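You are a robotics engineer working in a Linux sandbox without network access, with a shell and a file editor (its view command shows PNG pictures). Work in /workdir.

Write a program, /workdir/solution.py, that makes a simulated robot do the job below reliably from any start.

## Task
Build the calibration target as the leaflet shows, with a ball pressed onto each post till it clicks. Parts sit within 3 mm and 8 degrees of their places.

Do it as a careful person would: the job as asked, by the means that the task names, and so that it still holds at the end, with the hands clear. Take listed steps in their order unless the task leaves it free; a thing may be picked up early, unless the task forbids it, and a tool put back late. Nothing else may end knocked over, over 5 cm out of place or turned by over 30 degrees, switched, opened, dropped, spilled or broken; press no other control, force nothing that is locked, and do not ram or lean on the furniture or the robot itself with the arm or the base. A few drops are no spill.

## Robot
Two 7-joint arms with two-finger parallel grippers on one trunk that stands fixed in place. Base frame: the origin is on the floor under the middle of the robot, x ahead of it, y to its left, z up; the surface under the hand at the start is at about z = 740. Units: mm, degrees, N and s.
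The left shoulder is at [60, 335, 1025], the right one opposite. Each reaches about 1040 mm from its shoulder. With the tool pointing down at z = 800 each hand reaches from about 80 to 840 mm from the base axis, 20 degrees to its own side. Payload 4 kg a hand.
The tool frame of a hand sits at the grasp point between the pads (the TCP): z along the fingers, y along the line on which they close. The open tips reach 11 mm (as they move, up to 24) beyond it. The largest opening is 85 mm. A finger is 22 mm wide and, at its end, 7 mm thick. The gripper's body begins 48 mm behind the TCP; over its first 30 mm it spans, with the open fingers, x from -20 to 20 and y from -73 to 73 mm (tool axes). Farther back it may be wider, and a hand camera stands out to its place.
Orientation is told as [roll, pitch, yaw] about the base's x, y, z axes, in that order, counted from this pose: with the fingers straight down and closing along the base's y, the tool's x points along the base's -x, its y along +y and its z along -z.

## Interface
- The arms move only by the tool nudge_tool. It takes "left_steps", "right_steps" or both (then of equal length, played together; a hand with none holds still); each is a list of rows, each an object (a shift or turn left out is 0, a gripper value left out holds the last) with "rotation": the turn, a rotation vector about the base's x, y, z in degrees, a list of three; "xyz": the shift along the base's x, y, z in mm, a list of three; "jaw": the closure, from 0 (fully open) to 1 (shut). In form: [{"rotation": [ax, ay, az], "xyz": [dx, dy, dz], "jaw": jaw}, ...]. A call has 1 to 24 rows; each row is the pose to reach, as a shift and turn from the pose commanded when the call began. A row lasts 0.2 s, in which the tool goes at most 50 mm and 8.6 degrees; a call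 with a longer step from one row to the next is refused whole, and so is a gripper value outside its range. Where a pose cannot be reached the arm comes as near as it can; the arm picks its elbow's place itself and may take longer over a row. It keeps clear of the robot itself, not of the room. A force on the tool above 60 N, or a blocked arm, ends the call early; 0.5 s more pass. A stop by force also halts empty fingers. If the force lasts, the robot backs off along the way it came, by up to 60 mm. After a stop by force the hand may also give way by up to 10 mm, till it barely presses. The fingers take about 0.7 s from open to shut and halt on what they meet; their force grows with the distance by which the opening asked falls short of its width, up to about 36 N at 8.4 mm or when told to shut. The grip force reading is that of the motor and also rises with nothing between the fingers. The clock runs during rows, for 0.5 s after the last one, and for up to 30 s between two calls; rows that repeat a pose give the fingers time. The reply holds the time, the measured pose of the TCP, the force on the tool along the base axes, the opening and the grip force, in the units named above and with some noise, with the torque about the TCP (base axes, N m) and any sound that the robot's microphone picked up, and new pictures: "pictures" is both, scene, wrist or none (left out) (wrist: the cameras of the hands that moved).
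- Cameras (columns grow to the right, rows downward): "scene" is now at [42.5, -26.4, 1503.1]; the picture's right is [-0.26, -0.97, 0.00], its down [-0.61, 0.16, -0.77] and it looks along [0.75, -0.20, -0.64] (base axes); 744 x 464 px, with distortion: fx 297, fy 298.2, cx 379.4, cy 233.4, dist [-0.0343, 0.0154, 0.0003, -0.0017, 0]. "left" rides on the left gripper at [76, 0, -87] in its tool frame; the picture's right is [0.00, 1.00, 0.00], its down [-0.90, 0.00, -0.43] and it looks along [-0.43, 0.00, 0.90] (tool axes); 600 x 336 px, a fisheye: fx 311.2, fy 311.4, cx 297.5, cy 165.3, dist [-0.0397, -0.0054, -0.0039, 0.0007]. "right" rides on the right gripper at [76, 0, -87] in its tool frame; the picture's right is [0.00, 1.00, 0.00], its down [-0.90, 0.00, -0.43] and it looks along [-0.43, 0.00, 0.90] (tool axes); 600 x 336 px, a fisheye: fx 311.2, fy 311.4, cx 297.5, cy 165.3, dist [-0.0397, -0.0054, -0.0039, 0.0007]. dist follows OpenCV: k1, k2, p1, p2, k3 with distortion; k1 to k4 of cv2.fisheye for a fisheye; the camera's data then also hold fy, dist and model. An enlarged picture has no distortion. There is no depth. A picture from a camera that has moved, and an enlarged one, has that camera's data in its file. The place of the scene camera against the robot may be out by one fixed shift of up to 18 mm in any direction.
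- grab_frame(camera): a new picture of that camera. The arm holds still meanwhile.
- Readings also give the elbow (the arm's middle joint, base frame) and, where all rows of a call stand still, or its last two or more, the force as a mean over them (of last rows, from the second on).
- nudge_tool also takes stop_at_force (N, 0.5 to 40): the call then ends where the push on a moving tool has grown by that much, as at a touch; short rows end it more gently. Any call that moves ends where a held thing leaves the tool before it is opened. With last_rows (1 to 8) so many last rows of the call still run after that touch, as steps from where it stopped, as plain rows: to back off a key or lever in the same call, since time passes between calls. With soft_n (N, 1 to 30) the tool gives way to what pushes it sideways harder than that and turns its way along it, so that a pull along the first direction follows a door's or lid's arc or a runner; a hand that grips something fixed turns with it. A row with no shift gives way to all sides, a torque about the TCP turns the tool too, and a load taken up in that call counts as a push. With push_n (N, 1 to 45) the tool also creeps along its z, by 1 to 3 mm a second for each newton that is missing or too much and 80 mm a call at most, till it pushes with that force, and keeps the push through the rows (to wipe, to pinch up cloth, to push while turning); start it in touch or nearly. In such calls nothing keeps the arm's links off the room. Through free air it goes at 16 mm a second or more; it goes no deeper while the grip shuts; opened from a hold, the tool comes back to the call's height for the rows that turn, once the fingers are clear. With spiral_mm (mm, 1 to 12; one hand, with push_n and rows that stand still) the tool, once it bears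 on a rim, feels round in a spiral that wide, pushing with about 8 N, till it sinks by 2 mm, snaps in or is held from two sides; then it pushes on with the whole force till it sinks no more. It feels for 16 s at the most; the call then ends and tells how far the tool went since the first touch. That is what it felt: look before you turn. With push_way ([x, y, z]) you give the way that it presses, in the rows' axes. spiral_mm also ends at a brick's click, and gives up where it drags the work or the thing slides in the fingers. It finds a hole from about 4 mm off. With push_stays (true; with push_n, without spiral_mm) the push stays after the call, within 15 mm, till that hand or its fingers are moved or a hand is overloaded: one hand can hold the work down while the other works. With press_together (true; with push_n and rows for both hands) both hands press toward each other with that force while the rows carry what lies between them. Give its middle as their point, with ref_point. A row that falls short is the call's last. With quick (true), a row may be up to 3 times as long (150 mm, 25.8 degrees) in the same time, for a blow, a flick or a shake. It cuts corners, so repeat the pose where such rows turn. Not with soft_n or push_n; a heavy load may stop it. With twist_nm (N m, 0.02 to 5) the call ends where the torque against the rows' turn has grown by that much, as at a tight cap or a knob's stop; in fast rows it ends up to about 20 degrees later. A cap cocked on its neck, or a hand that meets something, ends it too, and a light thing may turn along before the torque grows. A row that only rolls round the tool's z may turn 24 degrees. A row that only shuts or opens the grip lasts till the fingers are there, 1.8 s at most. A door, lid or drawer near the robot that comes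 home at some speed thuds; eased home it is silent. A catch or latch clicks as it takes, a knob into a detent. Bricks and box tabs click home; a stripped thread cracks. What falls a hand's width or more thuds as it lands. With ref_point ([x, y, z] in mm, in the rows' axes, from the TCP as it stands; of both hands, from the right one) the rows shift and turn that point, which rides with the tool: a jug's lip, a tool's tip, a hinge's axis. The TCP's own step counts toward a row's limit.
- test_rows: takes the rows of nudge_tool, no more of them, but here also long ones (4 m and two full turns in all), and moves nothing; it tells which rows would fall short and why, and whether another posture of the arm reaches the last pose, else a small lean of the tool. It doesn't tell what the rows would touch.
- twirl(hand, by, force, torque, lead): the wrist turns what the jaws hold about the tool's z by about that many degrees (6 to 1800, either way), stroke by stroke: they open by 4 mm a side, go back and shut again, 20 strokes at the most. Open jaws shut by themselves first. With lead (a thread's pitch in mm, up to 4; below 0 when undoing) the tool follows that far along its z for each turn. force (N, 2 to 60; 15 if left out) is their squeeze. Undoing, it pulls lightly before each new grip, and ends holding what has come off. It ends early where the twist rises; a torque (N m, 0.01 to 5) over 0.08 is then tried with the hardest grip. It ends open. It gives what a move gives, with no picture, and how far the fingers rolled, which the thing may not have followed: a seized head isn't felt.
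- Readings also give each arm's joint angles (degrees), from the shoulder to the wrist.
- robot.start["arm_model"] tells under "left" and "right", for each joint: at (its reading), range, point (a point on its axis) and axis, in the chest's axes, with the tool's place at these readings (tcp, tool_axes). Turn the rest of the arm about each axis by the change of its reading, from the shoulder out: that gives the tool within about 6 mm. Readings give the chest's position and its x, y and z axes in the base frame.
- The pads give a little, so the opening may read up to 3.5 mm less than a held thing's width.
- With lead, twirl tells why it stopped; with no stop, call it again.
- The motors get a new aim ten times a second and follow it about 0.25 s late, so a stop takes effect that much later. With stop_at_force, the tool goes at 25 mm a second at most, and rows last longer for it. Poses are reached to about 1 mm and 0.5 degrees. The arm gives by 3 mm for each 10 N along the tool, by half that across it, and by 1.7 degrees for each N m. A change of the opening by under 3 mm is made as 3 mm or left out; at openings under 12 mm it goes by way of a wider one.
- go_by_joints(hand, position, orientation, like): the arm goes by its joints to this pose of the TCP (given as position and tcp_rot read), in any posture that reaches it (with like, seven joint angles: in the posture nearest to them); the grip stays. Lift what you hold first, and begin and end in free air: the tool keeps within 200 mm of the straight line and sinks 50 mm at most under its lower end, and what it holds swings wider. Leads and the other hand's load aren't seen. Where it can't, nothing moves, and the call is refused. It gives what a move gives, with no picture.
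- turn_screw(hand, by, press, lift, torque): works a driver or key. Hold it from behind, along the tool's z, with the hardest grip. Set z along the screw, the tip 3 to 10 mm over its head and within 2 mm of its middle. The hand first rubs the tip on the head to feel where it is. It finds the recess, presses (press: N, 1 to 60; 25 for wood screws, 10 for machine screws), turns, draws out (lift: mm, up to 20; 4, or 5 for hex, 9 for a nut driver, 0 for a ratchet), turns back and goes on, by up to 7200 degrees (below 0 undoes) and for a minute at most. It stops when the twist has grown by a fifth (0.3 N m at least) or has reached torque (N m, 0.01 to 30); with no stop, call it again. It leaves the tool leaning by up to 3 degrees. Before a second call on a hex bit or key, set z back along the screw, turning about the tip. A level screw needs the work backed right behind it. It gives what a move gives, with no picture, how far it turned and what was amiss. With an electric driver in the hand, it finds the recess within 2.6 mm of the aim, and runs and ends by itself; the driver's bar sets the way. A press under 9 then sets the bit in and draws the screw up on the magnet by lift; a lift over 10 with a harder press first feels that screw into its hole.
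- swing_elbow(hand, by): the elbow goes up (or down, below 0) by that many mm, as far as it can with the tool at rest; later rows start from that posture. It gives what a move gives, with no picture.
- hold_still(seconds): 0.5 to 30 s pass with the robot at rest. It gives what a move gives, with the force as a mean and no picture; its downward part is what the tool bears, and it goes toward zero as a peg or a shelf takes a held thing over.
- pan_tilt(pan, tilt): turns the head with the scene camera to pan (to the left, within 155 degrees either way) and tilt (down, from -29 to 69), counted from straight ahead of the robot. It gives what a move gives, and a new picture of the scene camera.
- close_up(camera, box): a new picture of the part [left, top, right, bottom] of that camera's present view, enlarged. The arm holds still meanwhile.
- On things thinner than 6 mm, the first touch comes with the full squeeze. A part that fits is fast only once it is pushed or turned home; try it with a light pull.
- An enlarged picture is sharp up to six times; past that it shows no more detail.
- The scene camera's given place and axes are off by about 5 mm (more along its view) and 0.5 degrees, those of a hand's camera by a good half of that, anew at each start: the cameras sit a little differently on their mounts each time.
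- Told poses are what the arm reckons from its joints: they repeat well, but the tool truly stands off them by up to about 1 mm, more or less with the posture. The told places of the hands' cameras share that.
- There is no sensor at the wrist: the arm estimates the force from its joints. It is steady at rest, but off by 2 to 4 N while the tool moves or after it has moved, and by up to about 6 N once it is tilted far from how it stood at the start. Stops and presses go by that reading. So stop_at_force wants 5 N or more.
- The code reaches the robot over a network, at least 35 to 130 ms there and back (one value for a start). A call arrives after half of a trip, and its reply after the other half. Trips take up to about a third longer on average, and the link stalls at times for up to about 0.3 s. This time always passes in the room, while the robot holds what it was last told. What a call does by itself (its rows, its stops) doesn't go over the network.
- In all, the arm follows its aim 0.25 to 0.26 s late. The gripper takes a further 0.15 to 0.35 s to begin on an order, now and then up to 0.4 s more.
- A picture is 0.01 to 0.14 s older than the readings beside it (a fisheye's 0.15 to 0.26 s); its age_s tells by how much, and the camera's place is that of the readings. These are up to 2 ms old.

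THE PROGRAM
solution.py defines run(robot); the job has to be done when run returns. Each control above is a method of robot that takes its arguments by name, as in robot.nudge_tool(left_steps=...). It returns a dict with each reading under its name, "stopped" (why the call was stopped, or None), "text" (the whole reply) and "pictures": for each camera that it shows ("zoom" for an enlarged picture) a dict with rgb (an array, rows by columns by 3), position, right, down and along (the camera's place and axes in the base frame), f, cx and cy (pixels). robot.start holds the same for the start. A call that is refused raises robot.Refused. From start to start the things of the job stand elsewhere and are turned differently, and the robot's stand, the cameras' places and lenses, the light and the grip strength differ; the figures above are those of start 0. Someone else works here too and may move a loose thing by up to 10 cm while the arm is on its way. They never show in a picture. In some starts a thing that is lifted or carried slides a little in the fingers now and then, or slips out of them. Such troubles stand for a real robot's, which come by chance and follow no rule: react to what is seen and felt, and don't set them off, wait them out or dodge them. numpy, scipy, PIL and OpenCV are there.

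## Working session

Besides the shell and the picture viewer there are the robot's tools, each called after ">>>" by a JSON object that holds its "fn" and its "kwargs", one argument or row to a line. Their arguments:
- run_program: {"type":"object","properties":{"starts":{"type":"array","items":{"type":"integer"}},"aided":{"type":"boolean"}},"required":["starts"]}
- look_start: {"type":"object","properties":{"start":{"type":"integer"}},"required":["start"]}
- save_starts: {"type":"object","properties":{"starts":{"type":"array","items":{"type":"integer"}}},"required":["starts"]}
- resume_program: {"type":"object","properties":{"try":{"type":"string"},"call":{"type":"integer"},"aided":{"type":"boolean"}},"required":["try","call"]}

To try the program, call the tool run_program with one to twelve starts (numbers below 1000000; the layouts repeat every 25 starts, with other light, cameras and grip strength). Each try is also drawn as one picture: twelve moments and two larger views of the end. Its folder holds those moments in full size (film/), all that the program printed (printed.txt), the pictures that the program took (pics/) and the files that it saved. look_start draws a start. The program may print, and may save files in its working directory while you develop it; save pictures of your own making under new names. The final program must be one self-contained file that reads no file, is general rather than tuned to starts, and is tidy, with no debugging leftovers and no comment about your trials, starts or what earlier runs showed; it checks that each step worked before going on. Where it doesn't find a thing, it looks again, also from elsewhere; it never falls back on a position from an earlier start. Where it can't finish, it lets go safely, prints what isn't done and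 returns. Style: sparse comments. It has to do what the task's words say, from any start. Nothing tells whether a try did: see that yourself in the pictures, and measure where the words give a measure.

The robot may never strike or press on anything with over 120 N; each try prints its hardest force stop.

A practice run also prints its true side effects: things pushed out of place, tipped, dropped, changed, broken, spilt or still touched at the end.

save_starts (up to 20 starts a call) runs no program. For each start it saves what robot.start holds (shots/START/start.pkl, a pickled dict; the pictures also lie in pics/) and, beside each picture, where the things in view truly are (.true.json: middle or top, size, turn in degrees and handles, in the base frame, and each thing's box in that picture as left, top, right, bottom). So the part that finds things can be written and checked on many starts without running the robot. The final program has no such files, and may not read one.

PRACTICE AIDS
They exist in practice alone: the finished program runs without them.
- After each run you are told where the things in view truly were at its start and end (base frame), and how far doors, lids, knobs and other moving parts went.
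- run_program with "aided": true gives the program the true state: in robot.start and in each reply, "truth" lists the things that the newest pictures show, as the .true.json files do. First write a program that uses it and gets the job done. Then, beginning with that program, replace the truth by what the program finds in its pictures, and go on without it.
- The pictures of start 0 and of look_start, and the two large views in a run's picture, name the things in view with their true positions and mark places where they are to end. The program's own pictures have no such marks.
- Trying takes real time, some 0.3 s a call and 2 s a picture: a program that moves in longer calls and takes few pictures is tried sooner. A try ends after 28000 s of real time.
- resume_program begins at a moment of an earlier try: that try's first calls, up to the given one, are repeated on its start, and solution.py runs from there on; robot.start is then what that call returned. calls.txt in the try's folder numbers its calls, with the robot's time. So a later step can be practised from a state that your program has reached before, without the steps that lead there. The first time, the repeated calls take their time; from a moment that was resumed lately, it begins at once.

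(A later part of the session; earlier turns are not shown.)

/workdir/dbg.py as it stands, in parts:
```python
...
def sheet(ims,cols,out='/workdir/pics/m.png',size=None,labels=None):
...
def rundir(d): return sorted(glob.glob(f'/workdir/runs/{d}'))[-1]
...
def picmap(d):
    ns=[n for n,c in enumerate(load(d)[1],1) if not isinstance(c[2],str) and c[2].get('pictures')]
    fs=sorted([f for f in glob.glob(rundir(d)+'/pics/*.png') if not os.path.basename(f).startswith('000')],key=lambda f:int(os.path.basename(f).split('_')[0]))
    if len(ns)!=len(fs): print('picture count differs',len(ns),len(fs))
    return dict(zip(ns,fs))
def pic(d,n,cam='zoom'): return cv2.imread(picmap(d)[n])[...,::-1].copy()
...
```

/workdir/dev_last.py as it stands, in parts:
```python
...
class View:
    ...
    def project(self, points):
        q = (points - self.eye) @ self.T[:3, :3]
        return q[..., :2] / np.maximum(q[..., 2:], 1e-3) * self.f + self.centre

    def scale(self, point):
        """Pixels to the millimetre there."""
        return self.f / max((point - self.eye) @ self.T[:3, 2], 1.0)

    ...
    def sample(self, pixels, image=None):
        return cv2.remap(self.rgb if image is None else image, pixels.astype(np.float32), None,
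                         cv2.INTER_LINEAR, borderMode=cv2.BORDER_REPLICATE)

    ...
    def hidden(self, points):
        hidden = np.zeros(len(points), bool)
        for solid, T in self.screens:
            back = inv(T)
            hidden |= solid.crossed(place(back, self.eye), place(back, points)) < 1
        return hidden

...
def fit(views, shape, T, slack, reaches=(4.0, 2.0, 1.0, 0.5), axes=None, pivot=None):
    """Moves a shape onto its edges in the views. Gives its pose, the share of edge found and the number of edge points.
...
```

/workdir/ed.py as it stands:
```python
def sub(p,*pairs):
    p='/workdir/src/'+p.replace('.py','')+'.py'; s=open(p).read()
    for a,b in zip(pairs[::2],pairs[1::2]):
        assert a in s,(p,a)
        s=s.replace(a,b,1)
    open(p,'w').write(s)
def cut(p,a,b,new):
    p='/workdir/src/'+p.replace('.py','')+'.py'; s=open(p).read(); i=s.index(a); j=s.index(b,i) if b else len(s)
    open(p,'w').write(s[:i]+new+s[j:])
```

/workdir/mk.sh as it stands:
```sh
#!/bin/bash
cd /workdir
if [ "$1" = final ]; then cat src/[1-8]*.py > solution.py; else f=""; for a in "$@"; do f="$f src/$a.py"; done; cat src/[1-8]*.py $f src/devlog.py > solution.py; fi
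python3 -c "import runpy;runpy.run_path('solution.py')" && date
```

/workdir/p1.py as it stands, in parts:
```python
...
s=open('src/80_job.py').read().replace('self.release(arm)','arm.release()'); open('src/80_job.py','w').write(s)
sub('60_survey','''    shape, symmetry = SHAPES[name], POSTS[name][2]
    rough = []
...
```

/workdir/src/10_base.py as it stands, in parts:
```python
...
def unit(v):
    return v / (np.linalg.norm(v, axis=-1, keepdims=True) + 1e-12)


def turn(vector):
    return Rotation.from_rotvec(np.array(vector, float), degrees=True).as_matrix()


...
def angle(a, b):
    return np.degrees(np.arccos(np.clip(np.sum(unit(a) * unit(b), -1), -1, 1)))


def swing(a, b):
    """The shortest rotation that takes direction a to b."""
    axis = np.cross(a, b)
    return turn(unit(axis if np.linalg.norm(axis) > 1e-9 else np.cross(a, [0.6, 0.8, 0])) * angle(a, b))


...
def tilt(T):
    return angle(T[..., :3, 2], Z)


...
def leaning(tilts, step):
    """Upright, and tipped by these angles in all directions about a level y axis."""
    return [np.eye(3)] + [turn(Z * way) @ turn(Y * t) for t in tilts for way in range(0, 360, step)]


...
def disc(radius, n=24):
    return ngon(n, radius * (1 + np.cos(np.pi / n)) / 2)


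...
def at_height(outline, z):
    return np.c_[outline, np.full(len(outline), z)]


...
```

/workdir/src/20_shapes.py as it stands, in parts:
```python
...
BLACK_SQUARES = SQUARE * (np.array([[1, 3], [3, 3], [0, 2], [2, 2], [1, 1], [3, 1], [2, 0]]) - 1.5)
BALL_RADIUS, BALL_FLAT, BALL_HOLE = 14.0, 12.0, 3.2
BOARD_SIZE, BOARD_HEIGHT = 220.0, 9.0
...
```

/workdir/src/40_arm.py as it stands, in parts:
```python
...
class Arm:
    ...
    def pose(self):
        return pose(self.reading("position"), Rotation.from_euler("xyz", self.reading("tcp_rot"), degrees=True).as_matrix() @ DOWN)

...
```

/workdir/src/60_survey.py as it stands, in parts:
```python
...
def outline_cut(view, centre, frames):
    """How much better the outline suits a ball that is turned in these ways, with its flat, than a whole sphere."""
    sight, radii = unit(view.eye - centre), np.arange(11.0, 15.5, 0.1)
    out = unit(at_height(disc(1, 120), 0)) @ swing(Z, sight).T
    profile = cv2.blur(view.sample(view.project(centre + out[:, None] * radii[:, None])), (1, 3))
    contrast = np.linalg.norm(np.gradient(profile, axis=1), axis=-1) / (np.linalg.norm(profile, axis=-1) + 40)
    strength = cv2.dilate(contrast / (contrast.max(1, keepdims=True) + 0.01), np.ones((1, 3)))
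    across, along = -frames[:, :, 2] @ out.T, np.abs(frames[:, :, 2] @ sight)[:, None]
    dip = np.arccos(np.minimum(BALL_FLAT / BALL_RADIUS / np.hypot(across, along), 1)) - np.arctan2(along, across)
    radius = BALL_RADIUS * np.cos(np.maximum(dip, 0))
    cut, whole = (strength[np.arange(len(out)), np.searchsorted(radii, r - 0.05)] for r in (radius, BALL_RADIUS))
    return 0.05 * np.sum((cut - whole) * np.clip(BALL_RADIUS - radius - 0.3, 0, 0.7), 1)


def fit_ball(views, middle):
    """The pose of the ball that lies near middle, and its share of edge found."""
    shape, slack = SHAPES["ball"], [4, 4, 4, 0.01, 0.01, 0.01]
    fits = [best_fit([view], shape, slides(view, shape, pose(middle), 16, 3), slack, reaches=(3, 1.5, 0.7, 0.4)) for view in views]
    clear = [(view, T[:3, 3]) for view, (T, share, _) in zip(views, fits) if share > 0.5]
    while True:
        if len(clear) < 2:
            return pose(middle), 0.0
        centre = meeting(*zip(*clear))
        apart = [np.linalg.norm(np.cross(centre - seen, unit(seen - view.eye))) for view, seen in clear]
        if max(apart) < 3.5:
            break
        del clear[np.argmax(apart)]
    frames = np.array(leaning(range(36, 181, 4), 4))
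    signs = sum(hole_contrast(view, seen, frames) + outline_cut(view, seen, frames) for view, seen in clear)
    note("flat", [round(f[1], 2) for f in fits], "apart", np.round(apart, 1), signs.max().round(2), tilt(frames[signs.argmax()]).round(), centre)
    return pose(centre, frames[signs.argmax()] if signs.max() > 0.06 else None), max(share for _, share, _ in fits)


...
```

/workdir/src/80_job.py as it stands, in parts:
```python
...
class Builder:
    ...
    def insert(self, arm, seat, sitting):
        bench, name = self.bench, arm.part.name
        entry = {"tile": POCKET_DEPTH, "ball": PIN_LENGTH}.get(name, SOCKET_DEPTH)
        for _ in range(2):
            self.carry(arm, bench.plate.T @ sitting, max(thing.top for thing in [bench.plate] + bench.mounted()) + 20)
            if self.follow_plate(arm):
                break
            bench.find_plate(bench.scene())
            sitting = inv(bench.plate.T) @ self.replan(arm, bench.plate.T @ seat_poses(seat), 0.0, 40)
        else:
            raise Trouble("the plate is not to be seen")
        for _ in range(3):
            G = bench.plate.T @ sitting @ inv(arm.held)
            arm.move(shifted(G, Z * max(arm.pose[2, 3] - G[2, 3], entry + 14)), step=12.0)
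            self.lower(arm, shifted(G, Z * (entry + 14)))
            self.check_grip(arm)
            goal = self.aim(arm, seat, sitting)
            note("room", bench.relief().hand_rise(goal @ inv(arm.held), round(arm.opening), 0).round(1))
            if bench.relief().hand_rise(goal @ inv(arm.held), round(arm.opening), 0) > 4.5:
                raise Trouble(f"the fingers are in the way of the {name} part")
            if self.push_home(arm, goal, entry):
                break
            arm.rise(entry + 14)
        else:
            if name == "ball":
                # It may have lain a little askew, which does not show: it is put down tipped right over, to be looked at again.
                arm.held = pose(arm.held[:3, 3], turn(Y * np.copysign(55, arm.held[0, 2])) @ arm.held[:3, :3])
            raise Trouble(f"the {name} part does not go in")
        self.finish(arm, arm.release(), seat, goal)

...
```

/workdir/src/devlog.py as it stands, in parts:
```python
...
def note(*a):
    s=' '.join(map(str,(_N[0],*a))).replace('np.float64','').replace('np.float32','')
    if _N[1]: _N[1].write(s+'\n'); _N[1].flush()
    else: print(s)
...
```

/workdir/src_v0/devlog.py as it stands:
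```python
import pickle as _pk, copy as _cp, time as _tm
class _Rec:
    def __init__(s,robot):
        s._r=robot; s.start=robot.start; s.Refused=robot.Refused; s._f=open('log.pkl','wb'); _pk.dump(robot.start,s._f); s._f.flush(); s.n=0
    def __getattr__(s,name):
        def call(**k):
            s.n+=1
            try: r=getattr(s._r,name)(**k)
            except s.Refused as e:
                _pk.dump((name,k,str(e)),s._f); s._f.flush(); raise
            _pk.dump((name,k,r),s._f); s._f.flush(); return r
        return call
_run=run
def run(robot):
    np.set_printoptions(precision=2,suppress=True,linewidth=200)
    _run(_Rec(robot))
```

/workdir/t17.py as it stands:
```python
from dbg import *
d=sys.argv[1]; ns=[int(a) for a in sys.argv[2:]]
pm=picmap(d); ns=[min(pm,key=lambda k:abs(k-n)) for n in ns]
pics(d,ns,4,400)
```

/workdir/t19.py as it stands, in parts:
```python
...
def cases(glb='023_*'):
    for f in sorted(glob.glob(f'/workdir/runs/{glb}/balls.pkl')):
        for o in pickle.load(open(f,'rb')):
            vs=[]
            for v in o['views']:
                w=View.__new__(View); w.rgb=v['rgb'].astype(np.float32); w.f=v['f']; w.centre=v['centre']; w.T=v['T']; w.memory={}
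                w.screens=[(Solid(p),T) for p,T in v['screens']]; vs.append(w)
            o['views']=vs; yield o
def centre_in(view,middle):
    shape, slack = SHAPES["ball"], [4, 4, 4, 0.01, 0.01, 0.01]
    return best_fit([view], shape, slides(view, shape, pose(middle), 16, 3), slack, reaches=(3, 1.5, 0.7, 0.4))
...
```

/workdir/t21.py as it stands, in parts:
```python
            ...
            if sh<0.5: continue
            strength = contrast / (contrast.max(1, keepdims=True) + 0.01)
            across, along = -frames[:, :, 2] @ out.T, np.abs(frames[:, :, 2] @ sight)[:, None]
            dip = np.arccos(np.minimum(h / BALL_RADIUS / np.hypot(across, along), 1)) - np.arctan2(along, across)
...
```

```bash
cd /workdir && python3 - <<'E'
exec(open('ed.py').read())
sub('60_survey','''    strength = cv2.dilate(contrast / (contrast.max(1, keepdims=True) + 0.01), np.ones((1, 3)))
''','''    strength = contrast / (contrast.max(1, keepdims=True) + 0.01)
''','np.minimum(BALL_FLAT / BALL_RADIUS / np.hypot','np.minimum(BALL_CUT / BALL_RADIUS / np.hypot',
'''    return 0.05 * np.sum((cut - whole) * np.clip(BALL_RADIUS - radius - 0.3, 0, 0.7), 1)''','''    return 0.025 * np.sum(cut - whole, 1)''',
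'range(36, 181, 4), 4))','range(32, 181, 4), 4))','signs.max() > 0.06','signs.max() > 0.1')
sub('20_shapes','BALL_RADIUS, BALL_FLAT, BALL_HOLE = 14.0, 12.0, 3.2','BALL_RADIUS, BALL_FLAT, BALL_CUT = 14.0, 12.0, 12.7')
E
grep -n BALL_HOLE src/*.py; cat > t22.py <<'E'
exec(open("t19.py").read().split("if __name__")[0])
for o in cases(sys.argv[1] if len(sys.argv)>1 else '023_*'):
    print(o['run'][4:],o['n'],o['true'] and o['true'][1],end=' : ')
    T,s=fit_ball(o['views'],o['middle'])
E
python3 t22.py | sed 's/apart \[[^]]*\]//' | sort -k3,3n
```

```text
start0 1007 0 : 0 flat [0.91, 0.91, 0.89, 0.85]  0.0 0.0 [ 438.76 -149.5   752.53]
start0 1071 0 : 0 flat [0.92, 0.97, 0.9, 0.87]  0.0 0.0 [439.62   1.13 753.22]
start0 111 0 : 0 flat [0.96, 0.87, 0.9, 0.98]  0.0 0.0 [ 541.42 -301.58  762.87]
start0 143 0 : 0 flat [0.91, 0.86, 0.85, 0.98]  0.0 0.0 [ 605.37 -478.2   753.97]
start0 200 0 : 0 flat [0.94, 0.92, 0.88, 0.86]  0.0 0.0 [ 622.62 -115.51  753.27]
start0 48 0 : 0 flat [0.95, 0.91, 0.91, 0.84]  0.0 0.0 [ 507.11 -106.21  753.72]
start0 580 0 : 0 flat [0.96, 0.89, 0.97, 0.98]  0.0 0.0 [ 630.24 -331.02  762.77]
start0 916 0 : 0 flat [0.91, 0.98, 0.92, 0.87]  0.0 0.0 [437.54 151.09 752.31]
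start0 967 0 : 0 flat [0.9, 0.89, 0.89, 0.89]  0.0 0.0 [575.81 -15.25 814.79]
start14 1033 0 : 0 flat [0.96, 0.89, 0.87, 0.85]  0.0 0.0 [438.84 -57.17 753.15]
start14 113 0 : 0 flat [0.98, 0.98, 0.91, 0.96]  0.0 0.0 [ 644.43 -189.04  762.32]
start14 1285 0 : 0 flat [0.93, 0.92, 0.87, 0.83]  0.0 0.0 [ 438.21 -147.2   752.7 ]
start14 172 0 : 0 flat [0.95, 0.98, 0.98, 0.96]  0.0 0.0 [ 766.5  -247.6   761.88]
start14 232 0 : 0 flat [0.95, 0.83, 0.95, 0.9]  0.0 0.0 [768.4   67.62 752.71]
start14 49 0 : 0 flat [0.95, 0.9, 0.86, 0.86]  0.0 0.0 [460.03 -94.8  753.13]
start14 689 0 : 0 flat [0.95, 0.91, 0.84, 0.88]  0.0 0.0 [439.3  -90.18 752.4 ]
start14 829 0 : 0 flat [0.85, 0.97, 0.89, 0.82]  0.0 0.0 [421.45  54.66 752.76]
start5 1080 0 : 0 flat [0.88, 0.89, 0.94, 0.86]  0.0 0.0 [469.83 242.99 753.23]
start5 115 0 : 0 flat [0.96, 0.91, 0.97, 0.98]  0.0 0.0 [ 690.15 -274.86  762.66]
start5 1232 0 : 0 flat [0.97, 0.91, 0.91, 0.89]  0.0 0.0 [436.95 239.29 753.06]
start5 172 0 : 0 flat [0.98, 0.98, 0.97, 0.98]  0.0 32.0 [ 718.18 -101.61  762.46]
start5 231 0 : 0 flat [0.93, 0.91, 0.95, 0.86]  0.0 0.0 [723.33   3.51 752.57]
start5 57 0 : 0 flat [0.95, 0.93, 0.87, 0.89]  0.0 0.0 [ 537.34 -198.67  753.14]
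start5 869 0 : 0 flat [0.9, 0.97, 0.92, 0.88]  0.0 0.0 [437.79 147.14 752.55]
start5 929 0 : 0 flat [0.97, 0.93, 0.91, 0.88]  0.0 0.0 [440.43 269.09 752.75]
start0 182 36 : 0 flat [0.89, 0.86, 0.87, 0.84]  0.24 36.0 [ 440.19 -448.16  754.53]
start0 530 36 : 0 flat [0.85, 0.9, 0.88, 0.83]  0.28 48.0 [ 411.24 -240.02  754.2 ]
start0 643 36 : 0 flat [0.83, 0.9, 0.88, 0.86]  0.21 32.0 [ 440.36 -448.53  754.14]
start0 823 36 : 0 flat [0.93, 0.98, 0.94, 0.95]  0.09 56.0 [665.94 135.65 754.1 ]
start0 870 36 : 0 flat [0.89, 0.94, 0.74, 0.92]  0.29 40.0 [469.31 147.46 753.64]
start0 91 36 : 0 flat [0.92, 0.86, 0.87, 0.85]  0.29 48.0 [ 411.17 -239.95  754.45]
start14 212 36 : 0 flat [0.87, 0.86, 0.86, 0.97]  0.26 48.0 [ 438.09 -328.34  754.53]
start14 577 36 : 0 flat [0.85, 0.86, 0.87, 0.96]  0.23 48.0 [ 438.17 -328.39  754.52]
start14 625 36 : 0 flat [0.84, 0.9, 0.87, 0.84]  0.2 36.0 [ 439.65 -211.23  754.06]
start14 750 36 : 0 flat [0.98, 0.79, 0.88, 0.88]  0.0 0.0 [426.36  13.76 754.47]
start14 93 36 : 0 flat [0.84, 0.9, 0.86, 0.86]  0.24 36.0 [ 439.74 -211.36  754.  ]
start5 213 36 : 0 flat [0.88, 0.87, 0.93, 0.81]  0.22 44.0 [ 439.04 -268.24  755.39]
start5 628 36 : 0 flat [0.86, 0.92, 0.9, 0.87]  0.26 48.0 [441.16  28.95 754.09]
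start5 735 36 : 0 flat [0.8, 0.9, 0.87, 0.95]  0.26 32.0 [ 438.86 -267.95  755.46]
start5 96 36 : 0 flat [0.9, 0.85, 0.89, 0.87]  0.27 48.0 [441.25  28.97 754.03]
start14 153 37 : 0 flat [0.87, 0.91, 0.9, 0.82]  0.19 36.0 [439.51  28.28 753.89]
start5 153 37 : 0 flat [0.89, 0.83, 0.87, 0.81]  0.29 48.0 [ 440.5  -150.32  754.33]
start5 576 37 : 0 flat [0.8, 0.88, 0.83, 0.87]  0.27 48.0 [ 440.13 -150.33  754.82]
start0 239 60 : 0 flat [0.88, 0.89, 0.82, 0.93]  0.61 56.0 [444.97  -1.85 753.56]
start0 679 60 : 0 flat [0.82, 0.92, 0.87, 0.86]  0.6 56.0 [445.46  -1.53 754.07]
start14 272 60 : 0 flat [0.86, 0.87, 0.94, 0.87]  0.54 60.0 [416.23 148.13 753.91]
start14 530 60 : 0 flat [0.89, 0.96, 0.87, 0.86]  0.48 60.0 [416.33 148.05 753.89]
start5 269 60 : 0 flat [0.89, 0.93, 0.92, 0.87]  0.45 56.0 [443.37 270.75 753.91]
start5 531 60 : 0 flat [0.88, 0.94, 0.93, 0.89]  0.36 56.0 [443.51 270.82 753.98]
start5 989 84 : 0 flat [0.75, 0.93, 0.82, 0.91]  0.6 84.0 [639.44 237.02 754.25]
start5 1141 89 : 0 flat [0.85, 0.86, 0.79, 0.94]  0.66 84.0 [591.22 241.73 753.97]
start5 1185 89 : 0 flat [0.88, 0.87, 0.94, 0.79]  0.89 88.0 [470.46 239.57 753.94]
start0 773 105 : 0 flat [0.89, 0.85, 0.87, 0.87]  0.9 104.0 [ 432.35 -153.55  753.37]
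start14 1109 106 : 0 flat [0.9, 0.84, 0.89, 0.91]  0.22 108.0 [634.53  43.99 775.99]
start14 1238 106 : 0 flat [0.94, 0.87, 0.89, 0.83]  0.84 100.0 [ 465.94 -150.77  753.92]
start14 989 106 : 0 flat [0.84, 0.92, 0.86, 0.81]  0.95 104.0 [429.22 -67.6  753.74]
start5 1035 106 : 0 flat [0.88, 0.89, 0.82, 0.93]  0.91 104.0 [494.02 250.23 754.08]
start5 819 106 : 0 flat [0.84, 0.93, 0.88, 0.92]  0.99 104.0 [464.43 152.43 754.02]
start0 728 134 : 0 flat [0.9, 0.84, 0.89, 0.91]  1.47 132.0 [ 498.   -279.83  754.53]
start14 1192 134 : 0 flat [0.93, 0.91, 0.96, 0.9]  1.4 132.0 [ 784.29 -126.97  754.  ]
start5 690 134 : 0 flat [0.77, 0.85, 0.88, 0.79]  1.2 132.0 [641.81 186.22 775.9 ]
start14 939 161 : 0 flat [0.96, 0.89, 0.89, 0.88]  1.68 160.0 [439.86 -60.11 754.07]
start14 891 162 : 0 flat [0.81, 0.89, 0.92, 0.87]  1.68 164.0 [611.8  -55.76 776.03]
```

```bash
cd /workdir && python3 - <<'E'
exec(open('ed.py').read())
sub('60_survey','''    note("flat", [round(f[1], 2) for f in fits], "apart", np.round(apart, 1), signs.max().round(2), tilt(frames[signs.argmax()]).round(), centre)
    return pose(centre, frames[signs.argmax()] if signs.max() > 0.1 else None), max(share for _, share, _ in fits)''','''    best = np.argmax(np.where(signs > 0.07, signs - tilt(frames) / 500, -1))
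    note("flat", [round(f[1], 2) for f in fits], "apart", np.round(apart, 1), signs.max().round(2), tilt(frames[best]).round(), centre)
    return pose(centre, frames[best]), max(share for _, share, _ in fits)''')
E
python3 t22.py | sed 's/apart \[[^]]*\]//; s/: 0 flat \[[^]]*\]//; s/\[.*//' | sort -k3,3n | awk '{printf "%s/%s(%s) ", $3,$5,$4}'; cat > t23.py <<'E'
exec(open("t19.py").read().split("if __name__")[0])
ims=[];lab=[]
for o in cases():
    if (o['run'],o['n']) in (('023_start14',750),('023_start0',823),('023_start14',1109)):
        for v in o['views']:
            T,sh,_=centre_in(v,o['middle']); c=T[:3,3]; s=unit(v.eye-c); p=v.project(c).astype(int)
            ims.append(v.rgb[max(p[1]-170,0):p[1]+170,max(p[0]-170,0):p[0]+170]*1.3); lab.append(f"{o['n']} slant {angle(s,Z):.0f} az {np.degrees(np.arctan2(s[1],s[0])):.0f}")
sheet(ims,4,labels=lab)
E
python3 t23.py
```

```text
0/0.0(0.0) 0/0.0(0.0) 0/0.0(0.0) 0/0.0(0.0) 0/0.0(0.0) 0/0.0(0.0) 0/0.0(0.0) 0/0.0(0.0) 0/0.0(0.0) 0/0.0(0.0) 0/0.0(0.0) 0/0.0(0.0) 0/0.0(0.0) 0/0.0(0.0) 0/0.0(0.0) 0/0.0(0.0) 0/0.0(0.0) 0/0.0(0.0) 0/0.0(0.0) 0/0.0(0.0) 0/0.0(0.0) 0/0.0(0.0) 0/0.0(0.0) 0/0.0(0.0) 0/0.0(0.0) 36/36.0(0.24) 36/48.0(0.28) 36/32.0(0.21) 36/56.0(0.09) 36/40.0(0.29) 36/48.0(0.29) 36/48.0(0.26) 36/48.0(0.23) 36/36.0(0.2) 36/0.0(0.0) 36/36.0(0.24) 36/32.0(0.22) 36/32.0(0.26) 36/32.0(0.26) 36/36.0(0.27) 37/36.0(0.19) 37/36.0(0.29) 37/48.0(0.27) 60/56.0(0.61) 60/56.0(0.6) 60/56.0(0.54) 60/60.0(0.48) 60/56.0(0.45) 60/56.0(0.36) 84/84.0(0.6) 89/84.0(0.66) 89/88.0(0.89) 105/104.0(0.9) 106/108.0(0.22) 106/100.0(0.84) 106/104.0(0.95) 106/104.0(0.91) 106/104.0(0.99) 134/132.0(1.47) 134/132.0(1.4) 134/132.0(1.2) 161/156.0(1.68) 162/160.0(1.68) 
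```

View /workdir/pics/m.png

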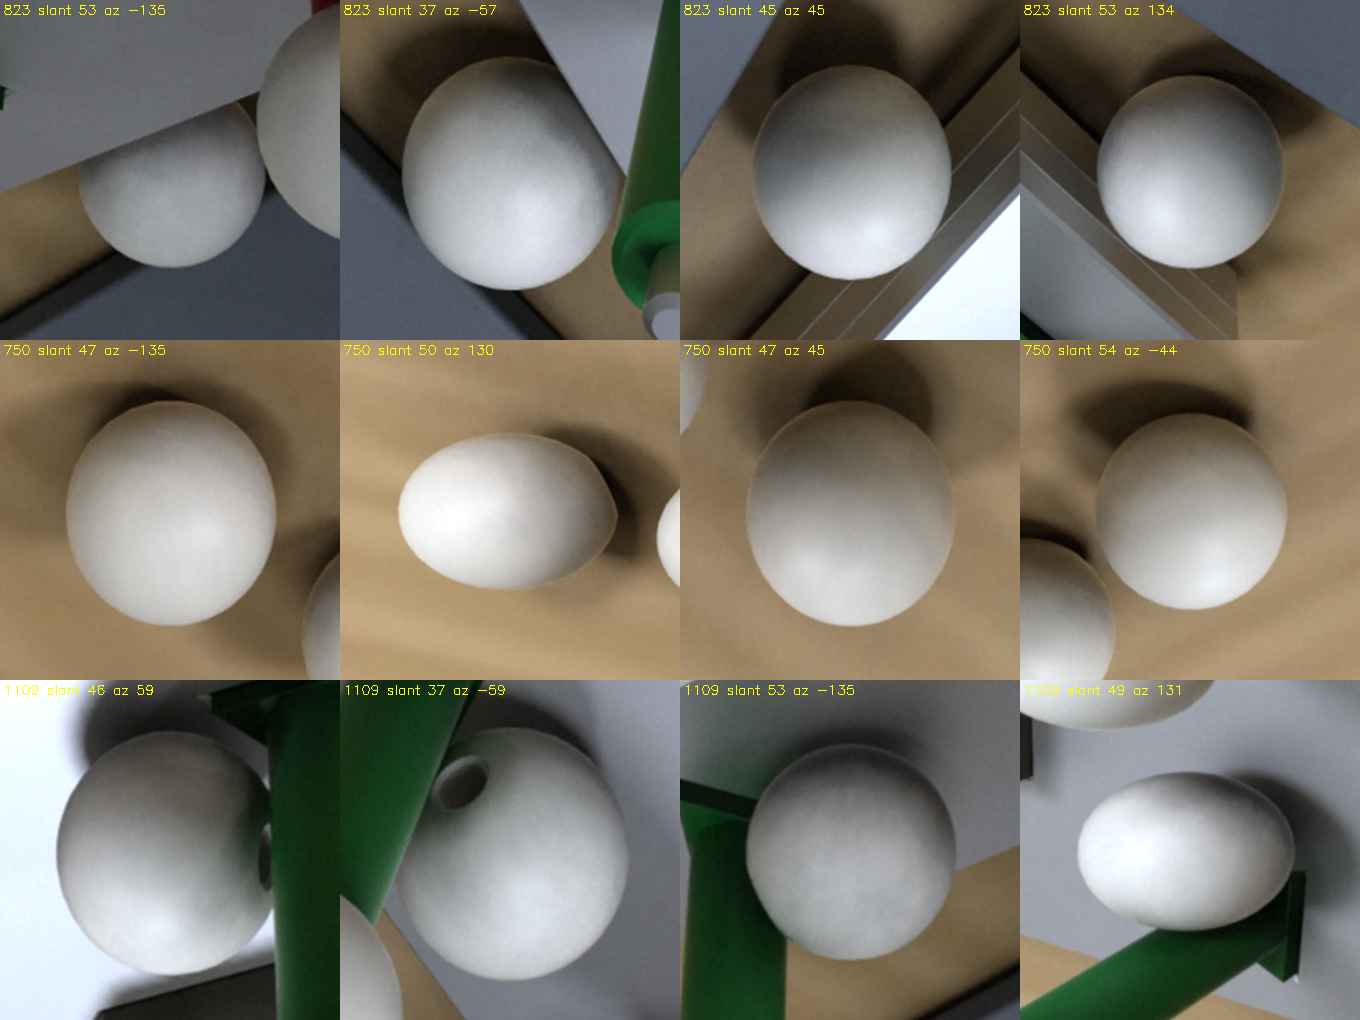

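```bash
cd /workdir && cat > t23.py <<'E'
exec(open("t19.py").read().split("if __name__")[0])
ims=[];lab=[]
for o in cases():
    if (o['run'],o['n']) in (('023_start14',750),('023_start0',823)):
        for v in o['views']:
            T,sh,_=centre_in(v,o['middle']); c=T[:3,3]
            sight, radii = unit(v.eye - c), np.arange(11.0, 15.5, 0.05)
            out = unit(at_height(disc(1, 360), 0)) @ swing(Z, sight).T
            prof=v.sample(v.project(c + out[:, None] * radii[:, None])).transpose(1,0,2).copy()*1.4
            prof[60,::4]=[0,255,0]; prof[-3:,v.hidden(c+out*14.5)]=[255,0,0]
            ims.append(prof); lab.append(f"{o['n']} {angle(sight,Z):.0f} {np.linalg.norm(v.eye-c):.0f} {v.scale(c):.1f}")
sheet(ims,2,size=720,labels=lab)
E
python3 t23.py
```

```text
(no output)
```

View /workdir/pics/m.png

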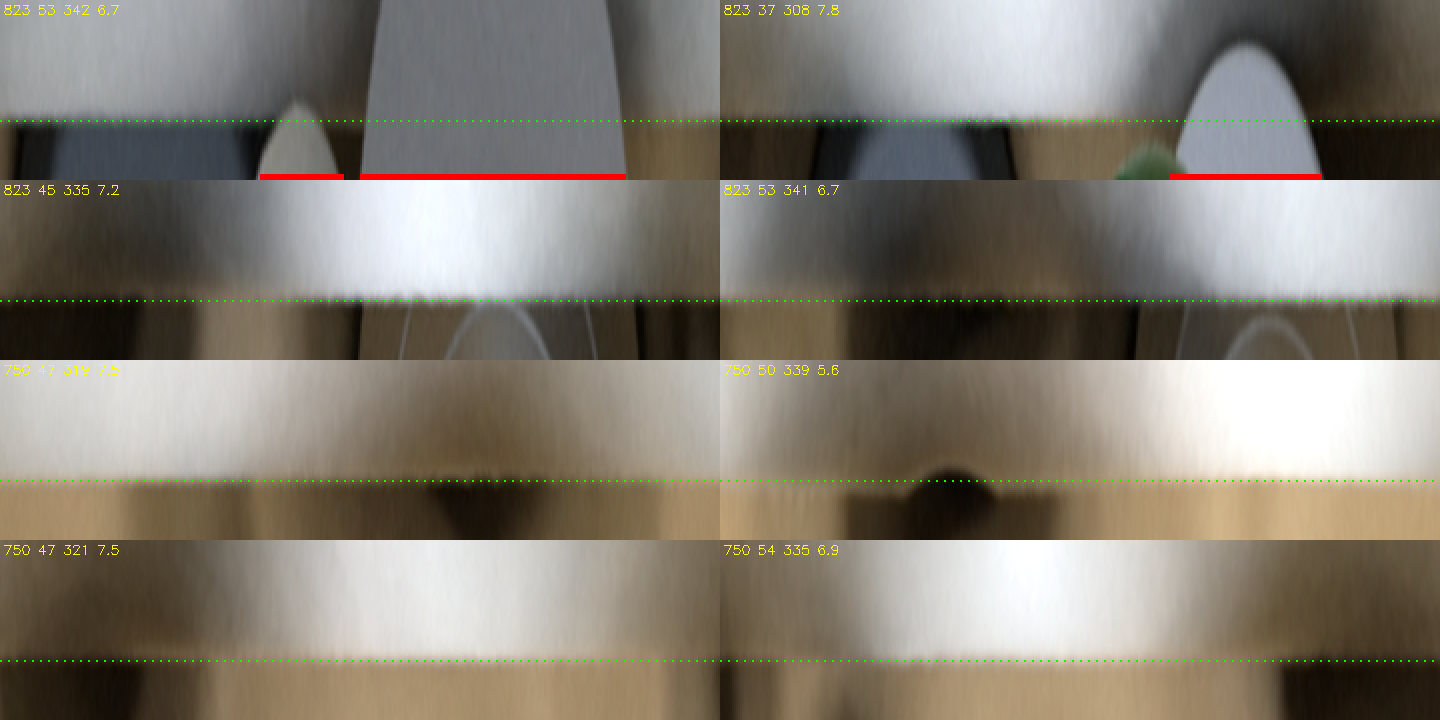

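```bash
cd /workdir && python3 - <<'E'
exec(open('ed.py').read())
sub('60_survey','''    frames = np.array(leaning(range(32, 181, 4), 4))
''','''    clear = [(view, view.eye + unit(seen - view.eye) * np.linalg.norm(centre - view.eye)) for view, seen in clear]
    clear = [(view, fit([view], shape, pose(seen), slack, reaches=(1.0, 0.5, 0.4))[0][:3, 3]) for view, seen in clear]
    frames = np.array(leaning(range(32, 181, 4), 4))
''','''    return 0.025 * np.sum(cut - whole, 1)''','''    return 0.025 * (cut - whole) @ ~view.hidden(centre + out * radii[-1])''')
E
python3 t22.py | sed 's/apart \[[^]]*\]//; s/: 0 flat \[[^]]*\]//; s/\[.*//' | sort -k3,3n | awk '{printf "%s/%s(%s) ", $3,$5,$4}'
```

```text
0/0.0(0.0) 0/0.0(0.0) 0/0.0(0.0) 0/0.0(0.0) 0/0.0(0.0) 0/0.0(0.0) 0/0.0(0.0) 0/0.0(0.0) 0/0.0(0.0) 0/0.0(0.0) 0/0.0(0.0) 0/0.0(0.0) 0/0.0(0.0) 0/0.0(0.0) 0/0.0(0.0) 0/0.0(0.0) 0/0.0(0.0) 0/0.0(0.0) 0/0.0(0.0) 0/0.0(0.0) 0/0.0(0.01) 0/0.0(0.0) 0/0.0(0.0) 0/0.0(0.0) 0/0.0(0.0) 36/36.0(0.23) 36/48.0(0.28) 36/36.0(0.23) 36/0.0(0.0) 36/40.0(0.29) 36/48.0(0.29) 36/48.0(0.27) 36/36.0(0.22) 36/36.0(0.23) 36/32.0(0.2) 36/36.0(0.21) 36/44.0(0.26) 36/32.0(0.25) 36/44.0(0.28) 36/48.0(0.26) 37/36.0(0.18) 37/48.0(0.28) 37/48.0(0.29) 60/56.0(0.56) 60/56.0(0.62) 60/60.0(0.51) 60/60.0(0.5) 60/56.0(0.42) 60/56.0(0.38) 84/84.0(0.55) 89/84.0(0.66) 89/88.0(0.9) 105/104.0(0.92) 106/108.0(0.21) 106/100.0(0.84) 106/104.0(0.94) 106/108.0(0.92) 106/104.0(1.02) 134/132.0(1.5) 134/132.0(1.44) 134/132.0(1.2) 161/156.0(1.68) 162/160.0(1.68) 
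```

```bash
cd /workdir && python3 - <<'E'
exec(open('ed.py').read())
sub('80_job','''            if name == "ball":
                # It may have lain a little askew, which does not show: it is put down tipped right over, to be looked at again.
                arm.held = pose(arm.held[:3, 3], turn(Y * np.copysign(55, arm.held[0, 2])) @ arm.held[:3, :3])
''','')
E
cat > src/e8.py <<'E'


_rng=[None]
_ins=Builder.insert
def _i(self,arm,seat,sitting):
    b=self.bench
    if _rng[0] is None: _rng[0]=np.random.default_rng(int(abs(b.plate.T[:2,3].sum()*1000)))
    r=_rng[0]
    if r.random()<0.45:
        a=r.uniform(0,6.28); d=r.choice([6,12,25,50,90])*np.array([np.cos(a),np.sin(a),0]); y=r.uniform(-12,12)
        b.plate.T=pose(b.plate.T[:3,3]+d,turn(Z*y)@b.plate.T[:3,:3]); note('INJECT plate',d.round(),round(y))
    return _ins(self,arm,seat,sitting)
Builder.insert=_i
E
./mk.sh e8
```

```text
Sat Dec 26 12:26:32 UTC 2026
```

>>> {"fn": "run_program", "kwargs": {
  "starts": [27,31,47]
}}

```text
start 27: the program ran to its end; ended at 1062 s after 701 calls; force stops 0; side effects: none; picture: runs/024_start27/film.png
truly, at the start (base frame, mm): socket plate middle [622.0, -58.0, 751.0], turned -90.0 degrees; red post middle [577.0, 285.0, 770.0], turned -95.0 degrees; yellow post middle [723.0, 4.0, 769.0], turned 11.0 degrees; green post middle [633.0, 272.0, 786.0], turned -69.0 degrees; blue post middle [662.0, 176.0, 794.0], turned -95.0 degrees; chequered tile middle [499.0, -364.0, 755.0], turned -166.0 degrees; white gauge ball middle [586.0, -163.0, 753.0], turned -140.0 degrees; white gauge ball middle [728.0, -341.0, 762.0], turned 9.0 degrees; white gauge ball middle [526.0, -132.0, 753.0], turned -78.0 degrees; white gauge ball middle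 [724.0, -240.0, 762.0], turned -36.0 degrees; post board middle [617.0, 231.0, 748.0], turned -95.0 degrees; ball board middle [622.0, -326.0, 747.0], turned -91.0 degrees; calibration leaflet middle [872.0, -18.0, 873.0], turned -89.0 degrees
truly, at the end (base frame, mm): socket plate middle [622.0, -58.0, 751.0], turned -90.0 degrees; red post middle [586.0, 4.0, 771.0], turned -90.0 degrees; yellow post middle [585.0, -120.0, 779.0], turned 30.0 degrees; green post middle [659.0, 0.0, 787.0], turned -90.0 degrees; blue post middle [657.0, -120.0, 795.0], turned -116.0 degrees; chequered tile middle [622.0, -58.0, 765.0], turned -90.0 degrees; white gauge ball middle [657.0, -120.0, 845.0], turned 81.0 degrees; white gauge ball middle [585.0, -120.0, 813.0], turned 38.0 degrees; white gauge ball middle [659.0, 4.0, 829.0], turned -94.0 degrees; white gauge ball middle [586.0, 4.0, 797.0], turned 113.0 degrees; green hose plug middle [356.0, 642.0, 756.0], turned 0.0 degrees; red hose plug middle [397.0, 642.0, 756.0], turned 0.0 degrees; hose board middle [330.0, 870.0, 744.0], turned -90.0 degrees
Trying again: no free way for the left hand.
The calibration target is built.

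start 31: the program ran to its end; ended at 970 s after 613 calls; force stops 0; side effects: none; picture: runs/024_start31/film.png
truly, at the start (base frame, mm): socket plate middle [640.0, 52.0, 751.0], turned -85.0 degrees; red post middle [610.0, 332.0, 770.0], turned -78.0 degrees; yellow post middle [680.0, 446.0, 769.0], turned 81.0 degrees; green post middle [721.0, 380.0, 786.0], turned -44.0 degrees; blue post middle [723.0, 253.0, 794.0], turned -78.0 degrees; chequered tile middle [665.0, -345.0, 754.0], turned -168.0 degrees; white gauge ball middle [583.0, -198.0, 762.0], turned 105.0 degrees; white gauge ball middle [479.0, -297.0, 753.0], turned 81.0 degrees; white gauge ball middle [622.0, -138.0, 762.0], turned -100.0 degrees; white gauge ball middle [775.0, -46.0, 753.0], turned -103.0 degrees; ball board middle [635.0, -221.0, 747.0], turned -82.0 degrees; post board middle [664.0, 292.0, 748.0], turned -78.0 degrees
truly, at the end (base frame, mm): socket plate middle [640.0, 52.0, 751.0], turned -85.0 degrees; red post middle [599.0, 111.0, 771.0], turned -85.0 degrees; yellow post middle [609.0, -13.0, 779.0], turned 35.0 degrees; green post middle [671.0, 114.0, 787.0], turned -85.0 degrees; blue post middle [681.0, -7.0, 795.0], turned -94.0 degrees; chequered tile middle [640.0, 53.0, 765.0], turned -85.0 degrees; white gauge ball middle [599.0, 111.0, 797.0], turned 109.0 degrees; white gauge ball middle [670.0, 117.0, 829.0], turned -146.0 degrees; white gauge ball middle [609.0, -13.0, 813.0], turned -96.0 degrees; white gauge ball middle [681.0, -7.0, 845.0], turned -98.0 degrees; green hose plug middle [406.0, 742.0, 756.0], turned 0.0 degrees; red hose plug middle [447.0, 742.0, 756.0], turned 0.0 degrees
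The calibration target is built.

start 47: the program ran to its end; ended at 1542 s after 924 calls; force stops 0; side effects: none; picture: runs/024_start47/film.png
truly, at the start (base frame, mm): socket plate middle [624.0, 131.0, 751.0], turned -67.0 degrees; red post middle [631.0, 437.0, 770.0], turned -92.0 degrees; yellow post middle [766.0, 533.0, 748.0], turned -8.0 degrees; green post middle [480.0, 410.0, 777.0], turned 64.0 degrees; blue post middle [722.0, 333.0, 794.0], turned -92.0 degrees; chequered tile middle [680.0, -316.0, 756.0], turned 162.0 degrees; white gauge ball middle [686.0, -27.0, 753.0], turned -139.0 degrees; white gauge ball middle [650.0, -15.0, 753.0], turned 36.0 degrees; white gauge ball middle [778.0, 237.0, 753.0], turned -164.0 degrees; white gauge ball middle [772.0, -223.0, 762.0], turned 146.0 degrees; post board middle [674.0, 385.0, 748.0], turned -92.0 degrees; ball board middle [686.0, -199.0, 747.0], turned -93.0 degrees
truly, at the end (base frame, mm): socket plate middle [624.0, 131.0, 751.0], turned -67.0 degrees; red post middle [567.0, 174.0, 771.0], turned 113.0 degrees; yellow post middle [615.0, 60.0, 779.0], turned 52.0 degrees; green post middle [636.0, 205.0, 787.0], turned 52.0 degrees; blue post middle [681.0, 88.0, 795.0], turned -109.0 degrees; chequered tile middle [624.0, 131.0, 765.0], turned -67.0 degrees; white gauge ball middle [471.0, -31.0, 753.0], turned -94.0 degrees; white gauge ball middle [650.0, -15.0, 753.0], turned 36.0 degrees; white gauge ball middle [567.0, 174.0, 797.0], turned 171.0 degrees; white gauge ball middle [705.0, -153.0, 762.0], turned 147.0 degrees; green hose plug middle [406.0, 792.0, 756.0], turned 0.0 degrees; red hose plug middle [447.0, 792.0, 756.0], turned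 0.0 degrees
Trying again: the ball part slipped out of the right hand.
Trying again: the plate is not to be seen.
Trying again: the plate is not to be seen.
Trying again: the plate is not to be seen.
Trying again: the plate is not to be seen.
Trying again: the plate is not to be seen.
Trying again: the plate is not to be seen.
Trying again: the plate is not to be seen.
Trying again: the plate is not to be seen.
Trying again: the plate is not to be seen.
Trying again: the plate is not to be seen.
Trying again: the plate is not to be seen.
Trying again: the plate is not to be seen.
Trying again: the plate is not to be seen.
Trying again: the plate is not to be seen.
Trying again: the plate is not to be seen.
Trying again: the plate is not to be seen.
Trying again: the plate is not to be seen.
Trying again: the plate is not to be seen.
Trying again: the plate is not to be seen.
Trying again: the plate is not to be seen.
Not done: yellow ball, green ball, blue ball.
```

```bash
cd /workdir && grep -n "INJECT\|TROUBLE\| plate \|====\|stays plate" runs/024_start47/notes.txt | cut -d: -f2- | cut -c1-150 | sed -n 1,110p | tail -70; grep -B6 -A6 "no free way" runs/024_start27/notes.txt | cut -c1-200
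```

```text
520 plate 0.32 [624.5 129.7 762. ] yaw -67.4 tilt 0.0
523 plate 0.14 [888.8 186.5 762. ] yaw 88.8 tilt 0.0
527 plate 0.13 [918.7 292.3 762. ] yaw -168.9 tilt 0.0
530 plate 0.06 [963.3 -48.2 762. ] yaw 176.5 tilt 0.0
530 TROUBLE the plate is not to be seen
536 stays plate 0.12 [-0.8 -1.  -0. ]
540 plate 0.34 [624.6 130.1 762. ] yaw -67.4 tilt 0.0
543 plate 0.13 [888.7 185.6 762. ] yaw 88.9 tilt 0.0
547 plate 0.12 [921.4 292.9 762. ] yaw 11.2 tilt 0.0
550 plate 0.06 [925.7 305.6 762. ] yaw -163.4 tilt 0.0
550 TROUBLE the plate is not to be seen
557 stays plate 0.1 [-0.8 -1.  -0. ]
561 plate 0.33 [624.5 129.8 762. ] yaw -67.4 tilt 0.0
564 plate 0.08 [887.8 171.  762. ] yaw 83.6 tilt 0.0
568 plate 0.13 [910.8 290.5 762. ] yaw 11.1 tilt 0.0
572 plate 0.05 [960.1 -51.1 762. ] yaw 178.7 tilt 0.0
572 TROUBLE the plate is not to be seen
578 stays plate 0.1 [-0.9 -0.9 -0. ]
582 plate 0.35 [624.7 129.9 762. ] yaw -67.3 tilt 0.0
585 plate 0.13 [888.8 186.5 762. ] yaw 88.9 tilt 0.0
589 plate 0.13 [918.8 292.1 762. ] yaw -168.9 tilt 0.0
592 plate 0.06 [961. -31. 762.] yaw -178.7 tilt 0.0
592 TROUBLE the plate is not to be seen
598 stays plate 0.12 [-0.6 -1.1 -0. ]
602 plate 0.35 [624.7 130.  762. ] yaw -67.4 tilt 0.0
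605 plate 0.14 [888.5 186.9 762. ] yaw 88.9 tilt 0.0
609 plate 0.13 [921.4 293.  762. ] yaw 11.3 tilt 0.0
613 plate 0.06 [963.  -64.1 762. ] yaw 1.4 tilt 0.0
613 TROUBLE the plate is not to be seen
619 stays plate 0.11 [-0.9 -1.  -0. ]
623 plate 0.34 [624.6 130.  762. ] yaw -67.4 tilt 0.0
626 plate 0.14 [888.6 186.7 762. ] yaw 88.9 tilt 0.0
630 plate 0.14 [918.8 291.9 762. ] yaw -169.0 tilt 0.0
633 plate 0.06 [926.  306.2 762. ] yaw -163.8 tilt 0.0
633 TROUBLE the plate is not to be seen
639 stays plate 0.08 [-0.7 -1.6 -0. ]
643 plate 0.31 [624.8 129.9 762. ] yaw -67.3 tilt 0.0
646 plate 0.14 [888.7 186.9 762. ] yaw 88.9 tilt 0.0
650 plate 0.14 [919.1 292.5 762. ] yaw -168.8 tilt 0.0
654 plate 0.06 [964.3 -48.7 762. ] yaw 176.6 tilt 0.0
654 TROUBLE the plate is not to be seen
660 stays plate 0.09 [-1.2 -0.7 -0. ]
664 plate 0.34 [624.8 130.  762. ] yaw -67.4 tilt 0.0
667 plate 0.14 [888.5 186.8 762. ] yaw 88.9 tilt 0.0
671 plate 0.12 [929.6 294.5 762. ] yaw 11.2 tilt 0.0
674 plate 0.12 [955.5  13.9 762. ] yaw 5.5 tilt 0.0
674 TROUBLE the plate is not to be seen
680 stays plate 0.11 [-0.6 -0.9 -0. ]
684 plate 0.37 [624.8 130.1 762. ] yaw -67.3 tilt 0.0
687 plate 0.13 [888.9 185.4 762. ] yaw 88.8 tilt 0.0
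691 plate 0.14 [910.5 290.8 762. ] yaw 11.5 tilt 0.0
695 plate 0.07 [959.9 -53.5 762. ] yaw 179.6 tilt 0.0
695 TROUBLE the plate is not to be seen
701 stays plate 0.1 [-0.6 -0.8 -0. ]
705 plate 0.35 [624.7 129.9 762. ] yaw -67.3 tilt 0.0
708 plate 0.14 [888.5 186.7 762. ] yaw 88.9 tilt 0.0
712 plate 0.14 [919.3 292.8 762. ] yaw -168.7 tilt 0.0
715 plate 0.07 [962.5 -48.4 762. ] yaw 176.5 tilt 0.0
715 TROUBLE the plate is not to be seen
721 stays plate 0.11 [-0.7 -0.9 -0. ]
725 plate 0.34 [624.9 129.8 762. ] yaw -67.3 tilt 0.0
728 plate 0.13 [888.7 186.4 762. ] yaw 88.9 tilt 0.0
732 plate 0.12 [920.6 292.7 762. ] yaw 11.3 tilt 0.0
736 plate 0.12 [955.7  14.1 762. ] yaw 5.4 tilt 0.0
736 TROUBLE the plate is not to be seen
742 stays plate 0.11 [-0.9 -0.9 -0. ]
746 plate 0.32 [624.9 129.9 762. ] yaw -67.4 tilt 0.0
749 plate 0.14 [888.5 186.7 762. ] yaw 88.9 tilt 0.0
753 plate 0.14 [919.  292.2 762. ] yaw -168.8 tilt 0.0
756 plate 0.06 [963.8 -59.7 762. ] yaw -175.7 tilt 0.0
143 pick green left 1.2 7/115 8/94 open 29.0 hold 10.5 goal [657.9   3.5 749.7] yaw 29.7 tilt 0.0
145 go left 0 14 True -5.0
146 follow green 0.74 363 [-0.4 -0.4 -0.1] 0.2
151 follow green 0.69 356 [ 0.  -0.1 -0.1] 0.0
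155 shut 14.1 18.6 [-2.2 -1.6  1.1]
156 INJECT plate [-11. -89.   0.] -3
156 TROUBLE no free way for the left hand
159 go left 0 16 True -15.0
160 grip green 0.64 [0.  0.1 0. ][-0.  -0.2 -0.5] 0.66 [-0.8  0.1  1.1][-0.   0.1 -0.6]
164 grip green 0.63 [ 0. -0.  0.][-0.  -0.   0.2] 0.65 [-0.7  0.   1.1][-0.   0.3  0.3]
166 set down [ 0.1 -0.5  0. ] [-1.3  0.3  0.4]
171 go left 0 15 True -5.0
175 stays plate 0.07 [-0.4  2.6 -0. ]
```

```bash
cd /workdir && grep -n "INJECT\|TROUBLE\| plate \|====\|stays plate" runs/024_start47/notes.txt | cut -d: -f2- | cut -c1-150 | sed -n 1,42p; python3 t17.py 024_start47 520 540 582 | tail -1;  python3 - <<'E'
exec(open('/workdir/dbg.py').read())
d='024_start47'
ns=[int(l.split()[0]) for l in open(rundir(d)+'/notes.txt') if l.split()[1]=='plate' and 'yaw' in l]
print(ns[:8]); pm=picmap(d)
sheet([pic(d,n) for n in [ns[0],520,540]],3,size=600,labels=[ns[0],520,540])
E
```

```text
29 plate 0.6 [624.5 130.5 762. ] yaw -67.4 tilt 0.0
39 stays plate 0.65 [ 0.2  0.  -0. ]
39 ==== tile 1
63 plate 0.73 226 [ 0.1 -0.2 -0. ] -0.0
68 plate 0.73 226 [-0.3  0.2 -0.1] 0.1
86 stays plate 0.59 [ 0.6  0.1 -0. ]
86 ==== blue 1
112 plate 0.49 274 [-0.6 -0.1 -0.1] -0.1
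117 plate 0.48 270 [-0.4  0.1  0.2] -0.2
136 stays plate 0.6 [ 1.3  0.  -0. ]
136 ==== green 1
162 plate 0.5 335 [ 0.   1.3 -0. ] 0.2
167 plate 0.42 241 [0.3 0.1 0.1] 0.0
185 stays plate 0.57 [ 1.1 -1.3 -0. ]
185 ==== yellow 1
226 stays plate 0.59 [ 1.1 -1.3 -0. ]
226 ==== yellow 2
266 stays plate 0.58 [ 1.1 -1.3 -0. ]
266 ==== yellow 3
291 plate 0.53 317 [-0.4 -0.5  0.5] 0.2
296 plate 0.43 214 [ 0.4 -0.5  0.2] -0.3
314 stays plate 0.58 [ 0.5 -0.6 -0. ]
314 ==== red 1
335 INJECT plate [-64.  63.   0.] 9
339 plate 0.04 231 [ 0.9 -0.1 -0. ] 0.8
349 plate 0.43 [625.5 131.1 762. ] yaw -67.3 tilt 0.0
353 plate 0.62 291 [-1.1  1.2 -0.1] -0.1
358 plate 0.55 202 [ 0.2 -0.3  0.1] 0.1
376 stays plate 0.58 [ 0.  -1.5 -0. ]
376 ==== red ball 1
420 stays plate 0.58 [ 0.  -1.4 -0. ]
420 ==== red ball 2
446 INJECT plate [1. 6. 0.] 2
450 plate 0.53 222 [-1.7 -6.3  0.1] -2.5
455 plate 0.57 153 [ 0.1  0.1 -0.1] 0.1
480 stays plate 0.55 [ 1.1 -1.2 -0. ]
480 ==== yellow ball 1
505 INJECT plate [ 10. -23.   0.] -6
508 TROUBLE the ball part slipped out of the right hand
516 stays plate 0.1 [-0.9 -0.9 -0. ]
520 plate 0.32 [624.5 129.7 762. ] yaw -67.4 tilt 0.0
523 plate 0.14 [888.8 186.5 762. ] yaw 88.8 tilt 0.0
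[29, 349, 520, 523, 527, 530, 540, 543]
```

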